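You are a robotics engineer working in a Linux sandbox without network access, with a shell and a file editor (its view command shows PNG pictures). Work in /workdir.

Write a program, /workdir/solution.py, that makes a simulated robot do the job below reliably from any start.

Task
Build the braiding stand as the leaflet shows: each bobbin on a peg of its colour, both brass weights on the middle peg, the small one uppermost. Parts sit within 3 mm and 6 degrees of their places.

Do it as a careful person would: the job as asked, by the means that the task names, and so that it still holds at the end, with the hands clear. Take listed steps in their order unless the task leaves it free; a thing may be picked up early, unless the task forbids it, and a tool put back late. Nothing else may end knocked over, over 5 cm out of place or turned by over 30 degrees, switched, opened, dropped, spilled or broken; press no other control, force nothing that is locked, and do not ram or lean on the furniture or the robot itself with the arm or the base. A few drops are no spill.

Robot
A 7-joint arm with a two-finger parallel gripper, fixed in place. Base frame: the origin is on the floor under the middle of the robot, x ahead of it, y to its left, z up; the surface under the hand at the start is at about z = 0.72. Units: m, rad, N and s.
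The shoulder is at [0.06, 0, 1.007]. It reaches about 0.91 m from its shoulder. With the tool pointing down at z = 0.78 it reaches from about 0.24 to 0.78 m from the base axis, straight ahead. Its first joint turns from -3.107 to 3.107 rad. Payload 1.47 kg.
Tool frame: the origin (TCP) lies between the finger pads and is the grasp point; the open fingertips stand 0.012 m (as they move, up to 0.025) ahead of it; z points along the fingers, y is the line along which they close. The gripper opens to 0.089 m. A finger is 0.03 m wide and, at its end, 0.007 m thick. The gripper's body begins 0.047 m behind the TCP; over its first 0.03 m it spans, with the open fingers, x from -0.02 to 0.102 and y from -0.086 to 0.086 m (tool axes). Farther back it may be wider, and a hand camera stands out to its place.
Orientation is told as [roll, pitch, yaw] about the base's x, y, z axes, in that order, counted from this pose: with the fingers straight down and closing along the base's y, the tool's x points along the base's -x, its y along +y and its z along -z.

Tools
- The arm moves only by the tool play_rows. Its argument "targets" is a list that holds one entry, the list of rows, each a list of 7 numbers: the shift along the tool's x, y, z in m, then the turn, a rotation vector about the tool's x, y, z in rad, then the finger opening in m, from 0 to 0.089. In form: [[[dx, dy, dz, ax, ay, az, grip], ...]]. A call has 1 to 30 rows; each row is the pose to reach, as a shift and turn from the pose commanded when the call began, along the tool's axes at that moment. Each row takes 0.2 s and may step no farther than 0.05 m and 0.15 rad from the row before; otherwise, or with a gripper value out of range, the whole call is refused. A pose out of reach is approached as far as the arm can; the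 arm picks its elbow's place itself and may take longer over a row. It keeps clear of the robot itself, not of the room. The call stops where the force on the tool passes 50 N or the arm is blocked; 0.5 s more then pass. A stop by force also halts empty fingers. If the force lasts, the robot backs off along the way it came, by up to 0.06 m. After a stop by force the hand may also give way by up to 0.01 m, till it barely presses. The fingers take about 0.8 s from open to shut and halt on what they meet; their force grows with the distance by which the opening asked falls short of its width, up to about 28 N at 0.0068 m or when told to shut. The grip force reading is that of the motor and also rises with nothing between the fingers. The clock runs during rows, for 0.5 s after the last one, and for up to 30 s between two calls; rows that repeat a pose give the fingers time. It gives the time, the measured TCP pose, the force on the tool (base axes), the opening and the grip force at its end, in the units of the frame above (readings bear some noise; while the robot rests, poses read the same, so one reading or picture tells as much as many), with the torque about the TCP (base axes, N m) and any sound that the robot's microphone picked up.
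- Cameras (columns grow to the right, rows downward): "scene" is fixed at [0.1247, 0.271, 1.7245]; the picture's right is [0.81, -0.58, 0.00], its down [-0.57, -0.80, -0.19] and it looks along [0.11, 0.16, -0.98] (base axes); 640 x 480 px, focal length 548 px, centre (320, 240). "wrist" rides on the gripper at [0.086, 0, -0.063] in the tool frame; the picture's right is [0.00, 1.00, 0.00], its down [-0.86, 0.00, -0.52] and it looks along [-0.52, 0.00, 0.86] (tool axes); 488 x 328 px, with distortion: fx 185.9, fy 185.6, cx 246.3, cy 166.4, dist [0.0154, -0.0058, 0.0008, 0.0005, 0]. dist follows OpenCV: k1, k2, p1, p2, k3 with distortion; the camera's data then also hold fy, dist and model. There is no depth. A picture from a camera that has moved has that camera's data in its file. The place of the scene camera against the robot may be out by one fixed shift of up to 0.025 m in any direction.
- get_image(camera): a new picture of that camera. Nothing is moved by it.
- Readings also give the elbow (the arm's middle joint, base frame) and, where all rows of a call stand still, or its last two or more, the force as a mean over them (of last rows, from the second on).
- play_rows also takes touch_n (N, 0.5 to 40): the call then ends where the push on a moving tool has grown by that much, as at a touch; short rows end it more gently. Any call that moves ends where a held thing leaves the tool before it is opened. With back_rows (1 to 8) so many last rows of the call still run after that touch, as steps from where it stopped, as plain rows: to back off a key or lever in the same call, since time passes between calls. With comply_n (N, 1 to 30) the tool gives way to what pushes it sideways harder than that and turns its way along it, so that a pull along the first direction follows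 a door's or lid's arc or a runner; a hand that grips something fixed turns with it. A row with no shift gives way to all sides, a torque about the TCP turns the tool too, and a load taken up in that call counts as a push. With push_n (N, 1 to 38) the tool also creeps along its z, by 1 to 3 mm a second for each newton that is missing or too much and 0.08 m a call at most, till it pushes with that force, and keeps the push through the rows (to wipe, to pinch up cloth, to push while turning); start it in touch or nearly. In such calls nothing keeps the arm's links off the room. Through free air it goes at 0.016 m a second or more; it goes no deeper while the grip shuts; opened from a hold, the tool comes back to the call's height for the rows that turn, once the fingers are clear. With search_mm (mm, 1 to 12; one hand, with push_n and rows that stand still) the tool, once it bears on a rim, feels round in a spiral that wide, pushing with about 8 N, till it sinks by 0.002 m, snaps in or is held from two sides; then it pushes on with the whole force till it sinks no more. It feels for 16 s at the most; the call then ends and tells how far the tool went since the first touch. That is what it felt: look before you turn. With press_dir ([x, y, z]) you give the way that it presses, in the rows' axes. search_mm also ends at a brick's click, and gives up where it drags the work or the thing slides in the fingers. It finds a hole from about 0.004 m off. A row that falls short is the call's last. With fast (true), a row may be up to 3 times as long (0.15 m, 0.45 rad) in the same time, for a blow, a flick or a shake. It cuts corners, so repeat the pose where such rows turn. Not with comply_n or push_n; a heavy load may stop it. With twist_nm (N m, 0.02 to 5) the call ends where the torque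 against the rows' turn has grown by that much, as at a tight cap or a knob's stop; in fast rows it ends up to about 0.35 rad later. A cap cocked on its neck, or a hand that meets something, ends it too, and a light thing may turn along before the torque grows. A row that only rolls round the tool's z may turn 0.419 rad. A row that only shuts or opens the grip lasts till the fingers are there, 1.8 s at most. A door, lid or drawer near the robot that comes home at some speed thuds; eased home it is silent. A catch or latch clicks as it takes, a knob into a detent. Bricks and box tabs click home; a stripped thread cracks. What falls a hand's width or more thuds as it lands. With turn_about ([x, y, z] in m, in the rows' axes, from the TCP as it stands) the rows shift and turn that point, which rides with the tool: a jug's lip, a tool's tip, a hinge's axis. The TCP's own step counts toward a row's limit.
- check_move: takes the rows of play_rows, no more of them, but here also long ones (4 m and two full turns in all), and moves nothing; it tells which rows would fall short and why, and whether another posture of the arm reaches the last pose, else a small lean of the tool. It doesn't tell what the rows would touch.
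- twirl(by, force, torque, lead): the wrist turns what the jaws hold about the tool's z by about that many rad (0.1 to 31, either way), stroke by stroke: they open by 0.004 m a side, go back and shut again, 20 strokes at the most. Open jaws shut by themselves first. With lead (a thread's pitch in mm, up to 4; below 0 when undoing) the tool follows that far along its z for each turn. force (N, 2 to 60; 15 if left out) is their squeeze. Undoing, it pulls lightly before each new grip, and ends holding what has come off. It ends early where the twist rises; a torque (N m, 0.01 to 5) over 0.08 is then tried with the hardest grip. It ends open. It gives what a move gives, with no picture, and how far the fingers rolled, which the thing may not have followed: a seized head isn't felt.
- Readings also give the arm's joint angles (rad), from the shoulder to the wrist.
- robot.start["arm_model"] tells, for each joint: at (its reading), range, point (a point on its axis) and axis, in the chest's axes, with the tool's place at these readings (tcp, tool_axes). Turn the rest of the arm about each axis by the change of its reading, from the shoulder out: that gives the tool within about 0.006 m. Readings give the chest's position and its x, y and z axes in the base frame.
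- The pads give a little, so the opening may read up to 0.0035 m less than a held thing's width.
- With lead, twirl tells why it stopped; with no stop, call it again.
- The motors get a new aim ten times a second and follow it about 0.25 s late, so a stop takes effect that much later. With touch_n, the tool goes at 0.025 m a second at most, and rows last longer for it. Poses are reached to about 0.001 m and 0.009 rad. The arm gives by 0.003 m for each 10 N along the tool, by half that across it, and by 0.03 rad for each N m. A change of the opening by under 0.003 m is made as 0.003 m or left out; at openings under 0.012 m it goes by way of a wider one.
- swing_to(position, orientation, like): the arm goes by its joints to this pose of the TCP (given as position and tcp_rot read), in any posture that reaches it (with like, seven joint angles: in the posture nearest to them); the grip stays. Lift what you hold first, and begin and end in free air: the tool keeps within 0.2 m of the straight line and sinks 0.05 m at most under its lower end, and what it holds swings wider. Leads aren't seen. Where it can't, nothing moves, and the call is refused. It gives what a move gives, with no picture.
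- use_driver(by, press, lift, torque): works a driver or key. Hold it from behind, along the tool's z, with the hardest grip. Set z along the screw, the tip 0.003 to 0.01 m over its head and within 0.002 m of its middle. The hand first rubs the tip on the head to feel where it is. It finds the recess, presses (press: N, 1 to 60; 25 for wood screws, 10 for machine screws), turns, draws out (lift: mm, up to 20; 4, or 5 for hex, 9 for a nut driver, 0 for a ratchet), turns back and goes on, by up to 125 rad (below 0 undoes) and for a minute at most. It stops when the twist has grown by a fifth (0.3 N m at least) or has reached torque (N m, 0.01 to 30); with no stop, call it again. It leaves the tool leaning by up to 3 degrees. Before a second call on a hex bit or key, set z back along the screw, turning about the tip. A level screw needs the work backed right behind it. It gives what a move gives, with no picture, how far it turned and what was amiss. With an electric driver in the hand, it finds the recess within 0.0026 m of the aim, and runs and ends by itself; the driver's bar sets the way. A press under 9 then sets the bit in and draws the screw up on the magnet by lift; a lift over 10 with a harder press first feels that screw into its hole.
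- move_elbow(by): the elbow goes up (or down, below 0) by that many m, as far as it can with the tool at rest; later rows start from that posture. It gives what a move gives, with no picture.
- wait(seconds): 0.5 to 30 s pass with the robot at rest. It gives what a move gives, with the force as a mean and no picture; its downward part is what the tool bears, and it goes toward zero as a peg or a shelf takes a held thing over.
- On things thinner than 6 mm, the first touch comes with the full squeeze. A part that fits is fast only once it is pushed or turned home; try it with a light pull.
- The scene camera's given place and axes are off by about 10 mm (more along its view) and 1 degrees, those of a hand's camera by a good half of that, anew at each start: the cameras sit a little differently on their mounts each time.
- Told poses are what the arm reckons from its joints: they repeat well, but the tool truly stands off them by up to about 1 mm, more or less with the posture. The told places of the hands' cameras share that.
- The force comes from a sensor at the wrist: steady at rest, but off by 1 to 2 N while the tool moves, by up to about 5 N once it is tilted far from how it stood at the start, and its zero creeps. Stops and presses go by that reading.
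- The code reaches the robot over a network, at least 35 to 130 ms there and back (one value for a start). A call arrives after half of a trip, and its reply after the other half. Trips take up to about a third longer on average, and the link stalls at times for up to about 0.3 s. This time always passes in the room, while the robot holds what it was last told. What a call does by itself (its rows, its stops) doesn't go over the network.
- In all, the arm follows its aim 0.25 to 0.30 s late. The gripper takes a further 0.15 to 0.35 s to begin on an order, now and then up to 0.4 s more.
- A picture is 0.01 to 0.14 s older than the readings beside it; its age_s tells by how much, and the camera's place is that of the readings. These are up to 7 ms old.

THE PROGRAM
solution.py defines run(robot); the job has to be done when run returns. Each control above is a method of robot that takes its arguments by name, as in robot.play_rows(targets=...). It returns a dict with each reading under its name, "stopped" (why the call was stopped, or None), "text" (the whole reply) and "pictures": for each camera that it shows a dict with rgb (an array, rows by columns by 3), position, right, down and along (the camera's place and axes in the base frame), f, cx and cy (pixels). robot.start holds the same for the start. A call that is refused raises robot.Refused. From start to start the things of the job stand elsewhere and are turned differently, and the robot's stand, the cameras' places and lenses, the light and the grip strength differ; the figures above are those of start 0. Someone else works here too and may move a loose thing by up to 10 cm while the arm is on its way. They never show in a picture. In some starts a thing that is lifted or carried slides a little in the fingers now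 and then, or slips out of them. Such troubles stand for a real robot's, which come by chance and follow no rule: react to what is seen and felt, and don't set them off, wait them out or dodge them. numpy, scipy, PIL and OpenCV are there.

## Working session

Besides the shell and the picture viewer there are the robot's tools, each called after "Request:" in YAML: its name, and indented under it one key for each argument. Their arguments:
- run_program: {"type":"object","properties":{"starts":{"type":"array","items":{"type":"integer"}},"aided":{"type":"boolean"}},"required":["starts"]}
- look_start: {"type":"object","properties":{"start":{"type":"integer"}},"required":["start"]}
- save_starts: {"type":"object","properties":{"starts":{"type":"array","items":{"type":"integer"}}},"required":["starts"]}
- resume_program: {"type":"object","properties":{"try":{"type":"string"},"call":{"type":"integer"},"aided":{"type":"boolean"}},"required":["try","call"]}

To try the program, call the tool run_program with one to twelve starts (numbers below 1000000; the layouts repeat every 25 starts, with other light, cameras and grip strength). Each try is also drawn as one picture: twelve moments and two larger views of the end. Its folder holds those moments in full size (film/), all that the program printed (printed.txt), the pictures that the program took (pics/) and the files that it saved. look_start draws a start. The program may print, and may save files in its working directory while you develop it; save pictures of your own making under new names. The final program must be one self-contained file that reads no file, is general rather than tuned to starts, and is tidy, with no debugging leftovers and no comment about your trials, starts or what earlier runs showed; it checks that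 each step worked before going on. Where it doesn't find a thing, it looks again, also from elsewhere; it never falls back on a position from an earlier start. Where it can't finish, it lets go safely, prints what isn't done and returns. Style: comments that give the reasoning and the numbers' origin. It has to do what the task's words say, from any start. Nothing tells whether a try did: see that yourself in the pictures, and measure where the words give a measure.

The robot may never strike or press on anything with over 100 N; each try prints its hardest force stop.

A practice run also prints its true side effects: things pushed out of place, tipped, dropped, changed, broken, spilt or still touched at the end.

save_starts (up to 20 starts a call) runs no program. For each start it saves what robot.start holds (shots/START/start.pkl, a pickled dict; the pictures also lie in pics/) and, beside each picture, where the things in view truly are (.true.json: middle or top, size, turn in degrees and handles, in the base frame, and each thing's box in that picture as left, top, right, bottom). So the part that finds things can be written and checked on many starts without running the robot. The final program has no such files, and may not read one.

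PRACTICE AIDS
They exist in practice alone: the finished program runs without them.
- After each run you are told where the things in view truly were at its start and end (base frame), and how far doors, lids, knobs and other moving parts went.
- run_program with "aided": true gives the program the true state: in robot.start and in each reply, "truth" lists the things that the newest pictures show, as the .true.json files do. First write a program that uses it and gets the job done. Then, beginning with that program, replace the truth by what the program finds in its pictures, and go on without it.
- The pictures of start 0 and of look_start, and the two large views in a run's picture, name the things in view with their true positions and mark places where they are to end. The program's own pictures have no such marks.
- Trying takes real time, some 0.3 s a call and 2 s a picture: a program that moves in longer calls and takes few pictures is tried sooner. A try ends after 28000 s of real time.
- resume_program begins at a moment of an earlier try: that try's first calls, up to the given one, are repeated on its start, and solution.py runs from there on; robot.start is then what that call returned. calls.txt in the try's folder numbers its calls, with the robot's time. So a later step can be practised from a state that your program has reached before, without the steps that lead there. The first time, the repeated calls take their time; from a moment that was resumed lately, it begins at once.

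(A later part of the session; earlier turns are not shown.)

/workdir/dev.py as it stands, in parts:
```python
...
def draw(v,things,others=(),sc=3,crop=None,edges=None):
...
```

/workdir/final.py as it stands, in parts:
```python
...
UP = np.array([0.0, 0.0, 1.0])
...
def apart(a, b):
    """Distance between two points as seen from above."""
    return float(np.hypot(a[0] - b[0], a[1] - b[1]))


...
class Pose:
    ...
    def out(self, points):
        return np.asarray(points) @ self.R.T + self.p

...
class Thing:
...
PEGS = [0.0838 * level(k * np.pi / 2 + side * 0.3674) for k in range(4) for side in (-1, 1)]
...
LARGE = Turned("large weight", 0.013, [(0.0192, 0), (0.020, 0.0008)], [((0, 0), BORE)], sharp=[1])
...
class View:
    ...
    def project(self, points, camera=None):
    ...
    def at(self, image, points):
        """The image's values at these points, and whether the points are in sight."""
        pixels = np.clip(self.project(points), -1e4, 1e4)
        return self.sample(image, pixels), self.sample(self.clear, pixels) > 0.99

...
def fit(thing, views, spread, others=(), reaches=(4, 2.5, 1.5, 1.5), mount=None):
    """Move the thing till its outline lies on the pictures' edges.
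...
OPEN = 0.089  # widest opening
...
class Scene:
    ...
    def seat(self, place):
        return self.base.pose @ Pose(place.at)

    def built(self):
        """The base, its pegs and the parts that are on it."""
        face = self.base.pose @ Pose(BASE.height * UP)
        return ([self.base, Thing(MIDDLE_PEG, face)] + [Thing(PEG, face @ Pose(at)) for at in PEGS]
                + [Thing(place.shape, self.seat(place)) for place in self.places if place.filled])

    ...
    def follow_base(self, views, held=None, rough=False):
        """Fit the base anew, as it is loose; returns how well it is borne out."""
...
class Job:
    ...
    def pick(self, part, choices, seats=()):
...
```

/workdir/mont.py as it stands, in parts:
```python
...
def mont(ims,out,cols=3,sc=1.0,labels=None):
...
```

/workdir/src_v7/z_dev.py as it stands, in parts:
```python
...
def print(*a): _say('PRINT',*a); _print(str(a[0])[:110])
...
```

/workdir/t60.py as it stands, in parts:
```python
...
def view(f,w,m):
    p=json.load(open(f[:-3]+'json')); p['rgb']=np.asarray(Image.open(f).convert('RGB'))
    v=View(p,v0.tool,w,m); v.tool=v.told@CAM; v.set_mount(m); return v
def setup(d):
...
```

```bash
cd /workdir && python chk.py 039; cat > t67.py <<'E'
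from t60 import *
ims=[];names=[]
for d in sorted(glob.glob('runs/039_*')):
    fs,m,sc,V=setup(d); best=None
    for f in fs[-26:-14]:
        v=view(f,.03,m); pts=sc.base.pose.out([p+.06*UP for p in PEGS]+[.05*UP]); n=v.at(v.clear,pts)[1].sum()
        s=n-3*apart(v.camera.p,sc.base.pose.p)
        if best is None or s>best[0]: best=(s,v)
    v=best[1]; c=v.project(sc.base.pose.p+.04*UP)
    ims.append(cv2.resize(cv2.getRectSubPix(v.rgb.astype(np.uint8),(240,200),tuple(map(float,c))),None,fx=2,fy=2,interpolation=cv2.INTER_CUBIC)); names.append(d[-3:])
mont(ims,'v/a.jpg',4,1,names)
E
python t67.py
```

```text
150 large 0.67 xy 0.4 z -0.5 | small 0.55 xy 0.7 z +0.8 | bobbins min share 0.49 xy 0.6 |z| 0.8 hue off 0.27 unseen 0
151 large 0.67 xy 0.4 z +0.2 | small 0.48 xy 1.3 z +1.8 | bobbins min share 0.45 xy 0.7 |z| 1.0 hue off 0.62 unseen 0
152 large 0.60 xy 0.7 z +0.9 | small 0.56 xy 1.7 z +2.0 | bobbins min share 0.38 xy 1.0 |z| 1.8 hue off 0.15 unseen 0
153 large 0.62 xy 0.4 z +1.0 | small 0.48 xy 1.3 z +1.6 | bobbins min share 0.40 xy 0.7 |z| 1.2 hue off 0.62 unseen 0
154 large 0.65 xy 0.1 z +0.2 | small 0.54 xy 1.0 z +0.1 | bobbins min share 0.40 xy 1.6 |z| 2.9 hue off 0.31 unseen 0
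155 large 0.55 xy 0.4 z -0.2 | small 0.49 xy 1.7 z +1.5 | bobbins min share 0.44 xy 0.8 |z| 1.3 hue off 0.61 unseen 0
156 large 0.62 xy 1.3 z -0.7 | small 0.42 xy 1.2 z +1.4 | bobbins min share 0.39 xy 0.8 |z| 1.0 hue off 0.11 unseen 0
157 large 0.58 xy 0.9 z +0.8 | small 0.42 xy 1.6 z +1.9 | bobbins min share 0.44 xy 1.0 |z| 1.5 hue off 0.36 unseen 0
158 large 0.58 xy 0.3 z -0.0 | small 0.49 xy 0.7 z +0.4 | bobbins min share 0.44 xy 0.5 |z| 0.9 hue off 0.68 unseen 0
159 large 0.48 xy 1.2 z +1.4 | small 0.51 xy 0.6 z +0.3 | bobbins min share 0.39 xy 0.8 |z| 1.5 hue off 0.61 unseen 0
160 large 0.55 xy 0.2 z +0.2 | small 0.54 xy 0.1 z +0.3 | bobbins min share 0.35 xy 0.6 |z| 0.8 hue off 1.65 unseen 0
161 large 0.53 xy 0.3 z -0.5 | small 0.44 xy 1.1 z +0.4 | bobbins min share 0.33 xy 1.0 |z| 1.6 hue off 0.20 unseen 0
```

View /workdir/v/a.jpg

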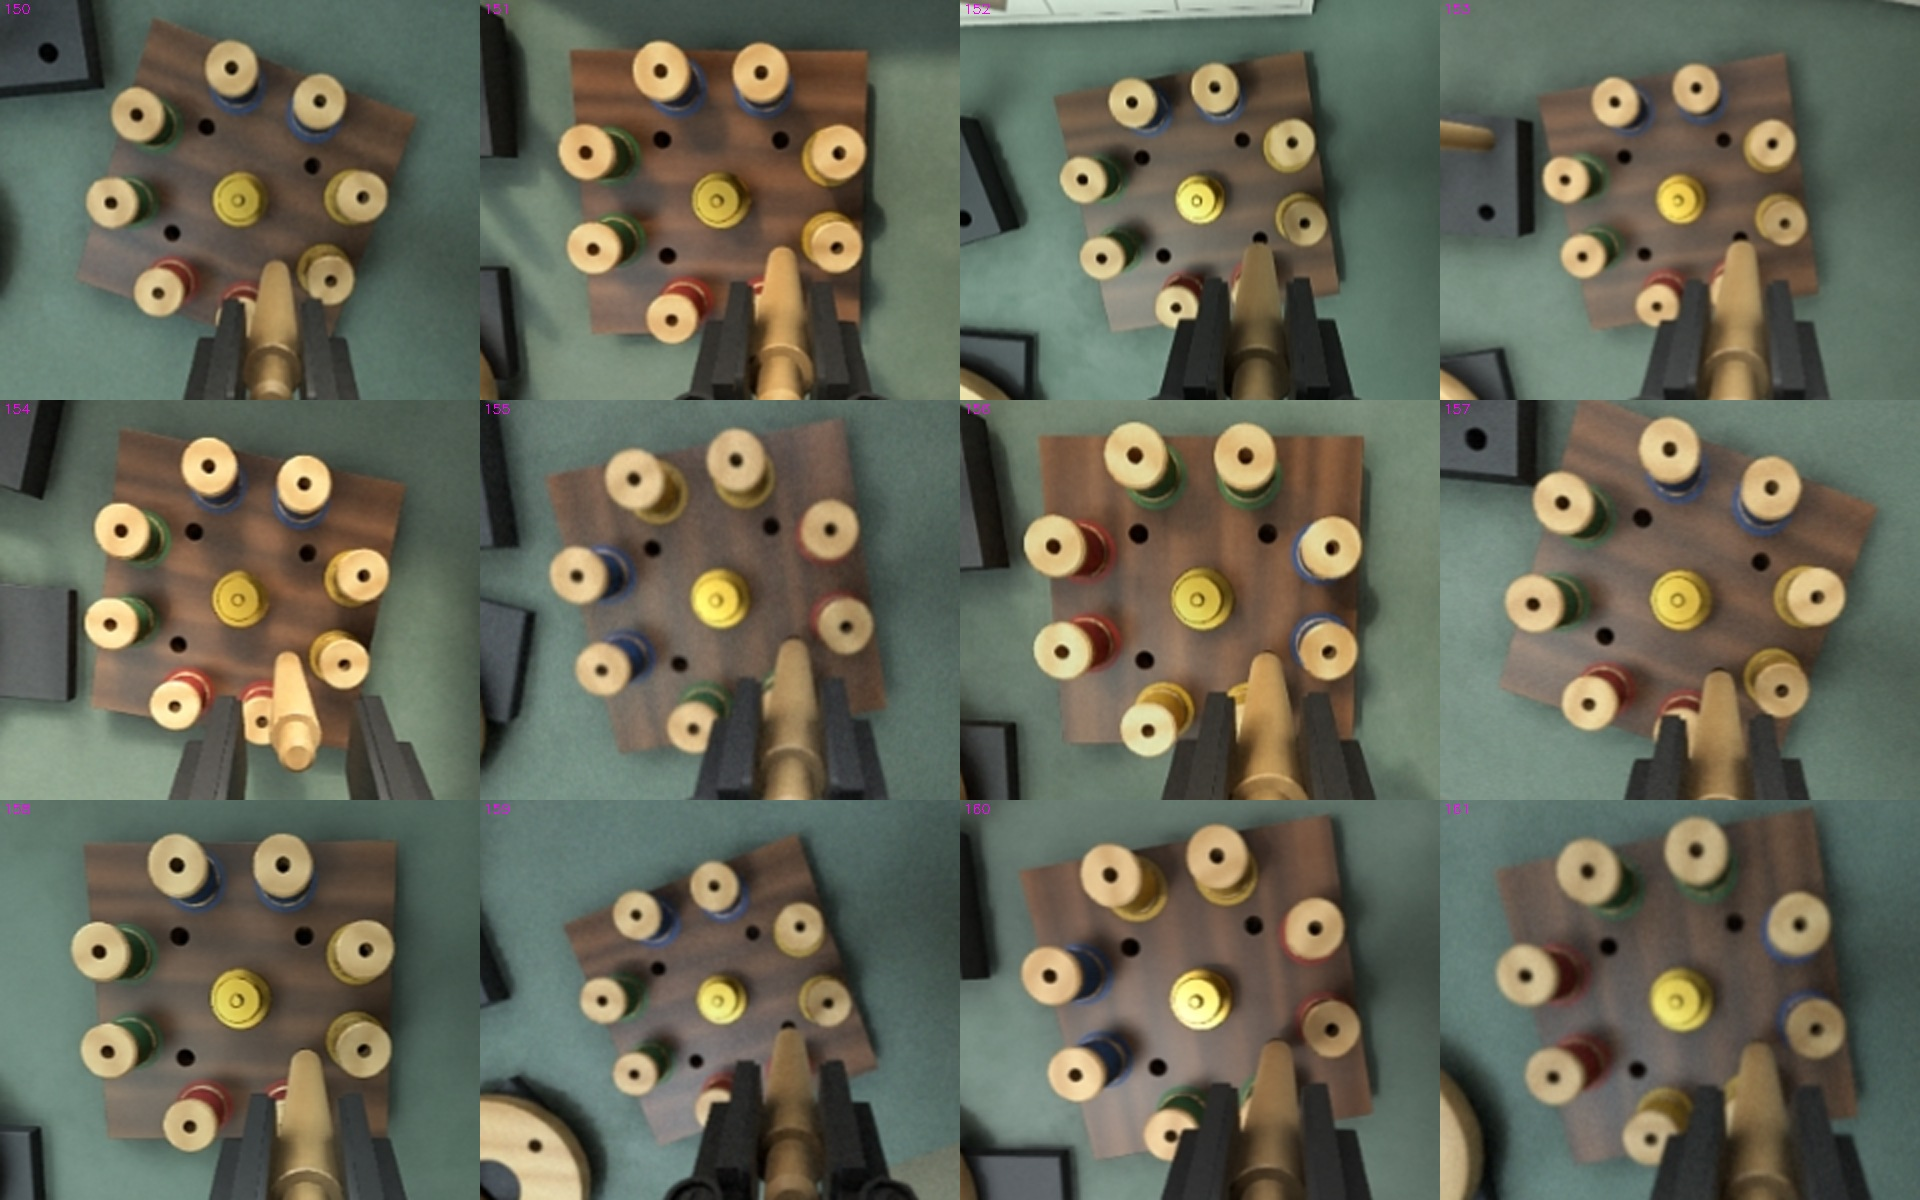

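```bash
cd /workdir && cat > t68.py <<'E'
from t60 import *
ims=[];names=[]
for s in (160,161):
    d=f'runs/039_start{s}'; fs,m,sc,V=setup(d); b0=sc.base.pose
    k=[i for i,f in enumerate(fs[:12]) if np.allclose(view(f,OPEN,m).camera.p,V[-1].camera.p)][0]
    for f in fs[k+3:k+7]:
        v=view(f,.052,m); sc.base.pose=b0; sc.follow_base([v],Thing(LARGE,sc.seat(sc.places[0])))
        t=Thing(LARGE,sc.seat(sc.places[0])); sh=fit(t,[v],[.002,.002,0,0,0,0],sc.built())
        print(s,f[-13:-10],v.tool.p.round(3),round(sh,2),((t.pose.p-sc.seat(sc.places[0]).p)*1e3).round(1))
        if f==fs[k+5]: ims.append(draw(v,[t],sc.built(),sc=5,crop=96)); names.append(f'{s} seat')
    sc.base.pose=b0; sc.follow_base([view(f,.03,m) for f in fs[-20:-3]]); c=sc.base.pose.p+.04*UP
    W=[view(f,.03,m) for f in fs[-45:]]; W=[v for v in W if v.at(v.clear,sc.base.pose.out([p+.04*UP for p in PEGS]))[1].sum()>=6]
    W=sorted(W,key=lambda v:-apart(v.camera.p,c)/(v.camera.p[2]-c[2])); pick=[]
    for v in W:
        if all(apart(v.camera.p,o.camera.p)>.07 for o in pick): pick.append(v)
    for v in pick[:3]:
        ims.append(cv2.resize(cv2.getRectSubPix(v.rgb.astype(np.uint8),(280,280),tuple(map(float,v.project(c)))),(480,480),interpolation=cv2.INTER_CUBIC)); names.append(str(s))
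mont(ims,'v/a.jpg',4,1,names)
E
python t68.py
```

```text
160 042 [0.43  0.414 0.823] 0.08 [ 0.5 -0.9  0. ]
160 044 [0.429 0.413 0.809] 0.13 [-3.2  0.  -0. ]
160 064 [0.439 0.416 0.825] 0.38 [-0.6 -0.8 -0. ]
160 069 [0.497 0.105 1.03 ] 0.91 [-0.2  0.3 -0. ]
161 043 [0.456 0.358 0.824] 0.12 [-1.9  0.2 -0. ]
161 045 [0.456 0.36  0.808] 0.17 [-0.7 -1.  -0. ]
161 054 [0.455 0.358 0.822] 0.32 [-0.  -0.2 -0. ]
161 059 [0.506 0.058 1.028] 0.87 [-0.2  0.4 -0. ]
```

View /workdir/v/a.jpg

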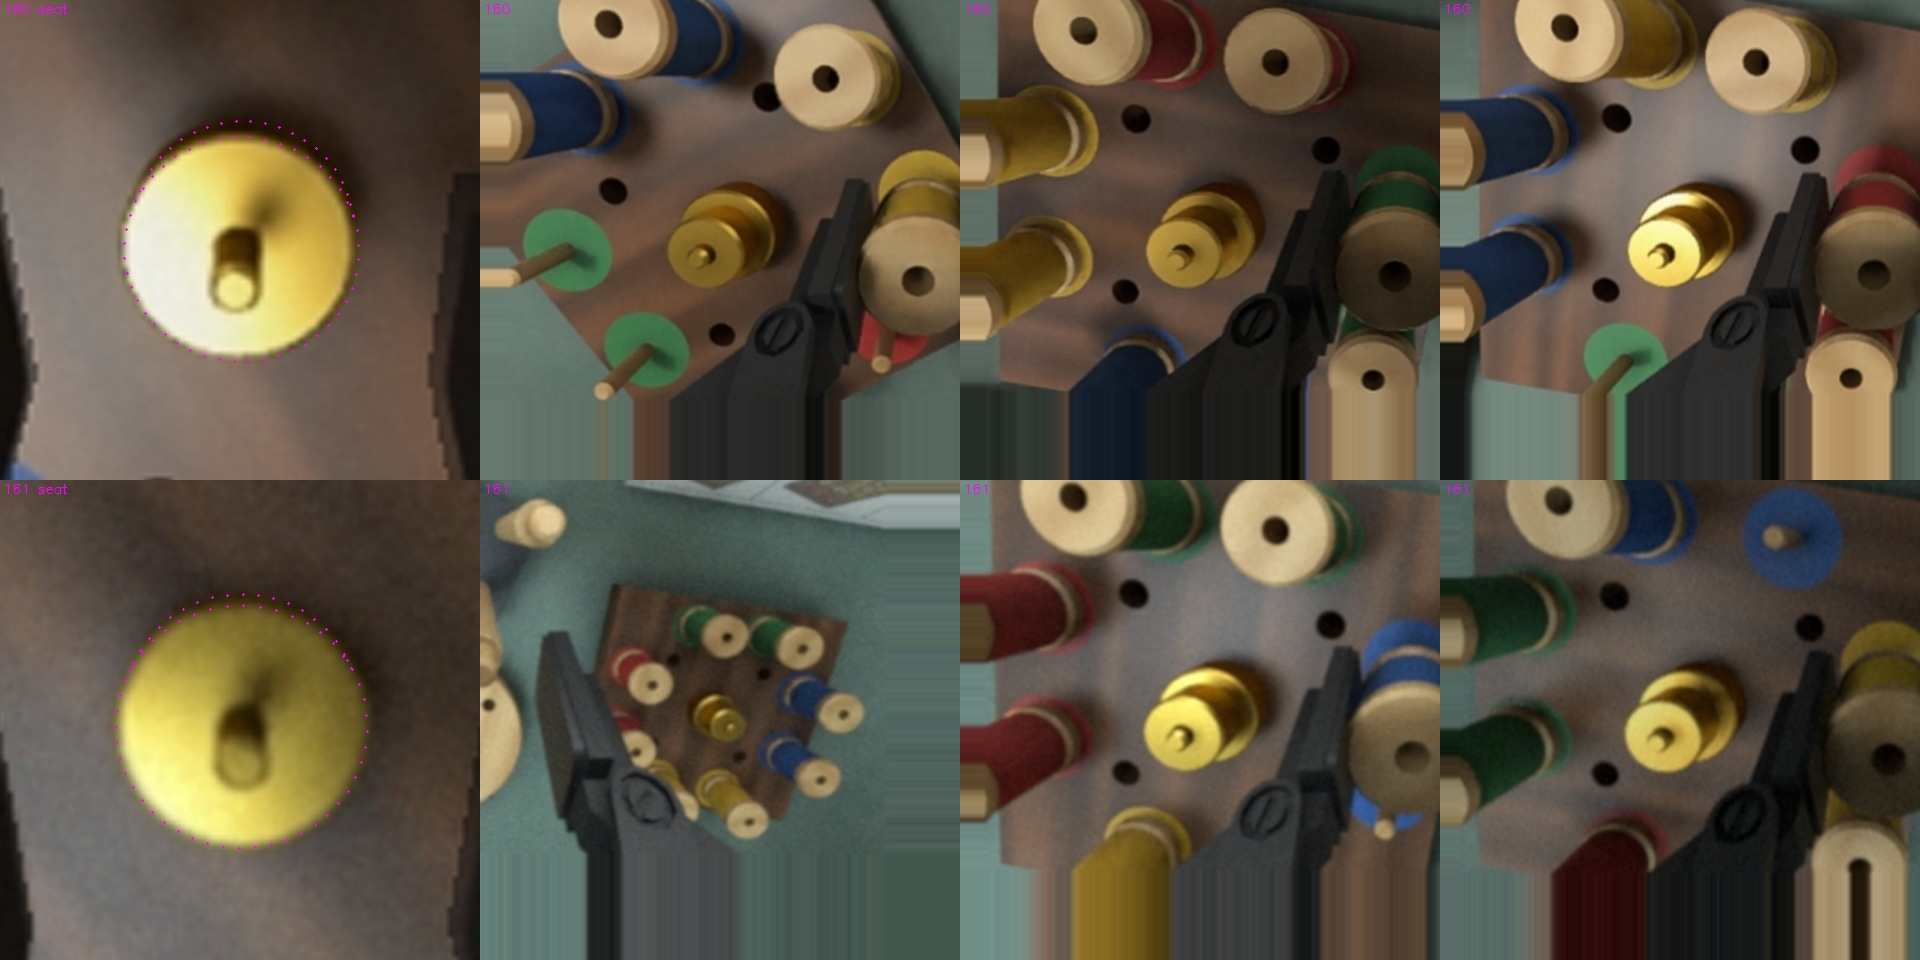

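```bash
cd /workdir && cmp solution.py runs/039_start150/solution.py && echo same; grep -n -i "open(\|pickle\|truth\|trial\|start [0-9]" solution.py; mkdir -p /tmp/k && mv runs/036_start144 /tmp/k/ && python chk.py 036 | cut -c1-105; mv /tmp/k/036_start144 runs/; grep -c "left the tool" runs/039_*/printed.txt | grep -v ":0"
```

```text
same
137 large 0.56 xy 1.0 z +1.4 | small 0.50 xy 1.5 z -1.1 | bobbins min share 0.33 xy 0.7 |z| 0.9 hue off 1
138 large 0.54 xy 0.3 z +0.3 | small 0.45 xy 0.9 z +0.2 | bobbins min share 0.37 xy 0.7 |z| 1.5 hue off 0
139 large 0.55 xy 0.7 z +1.2 | small 0.43 xy 1.2 z +1.5 | bobbins min share 0.33 xy 1.2 |z| 1.7 hue off 0
140 large 0.61 xy 0.4 z -0.2 | small 0.51 xy 1.7 z +2.6 | bobbins min share 0.46 xy 1.0 |z| 1.2 hue off 0
141 large 0.58 xy 0.5 z +0.1 | small 0.49 xy 0.6 z +1.1 | bobbins min share 0.39 xy 0.7 |z| 1.4 hue off 0
142 large 0.57 xy 0.2 z -0.0 | small 0.55 xy 0.1 z +0.5 | bobbins min share 0.43 xy 0.8 |z| 1.1 hue off 0
143 large 0.61 xy 0.2 z -0.4 | small 0.51 xy 0.7 z +0.6 | bobbins min share 0.38 xy 0.9 |z| 1.0 hue off 0
145 large 0.53 xy 0.3 z +1.3 | small 0.48 xy 1.5 z +0.3 | bobbins min share 0.42 xy 0.8 |z| 1.7 hue off 0
146 large 0.54 xy 0.7 z +0.0 | small 0.44 xy 1.2 z +0.5 | bobbins min share 0.48 xy 0.8 |z| 1.0 hue off 1
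147 large 0.59 xy 0.3 z +0.3 | small 0.51 xy 1.4 z +2.4 | bobbins min share 0.39 xy 1.1 |z| 1.7 hue off 0
149 large 0.68 xy 0.2 z +0.1 | small 0.56 xy 1.1 z +1.7 | bobbins min share 0.46 xy 1.0 |z| 1.3 hue off 0
runs/039_start150/printed.txt:2
runs/039_start154/printed.txt:3
runs/039_start157/printed.txt:1
runs/039_start159/printed.txt:3
```

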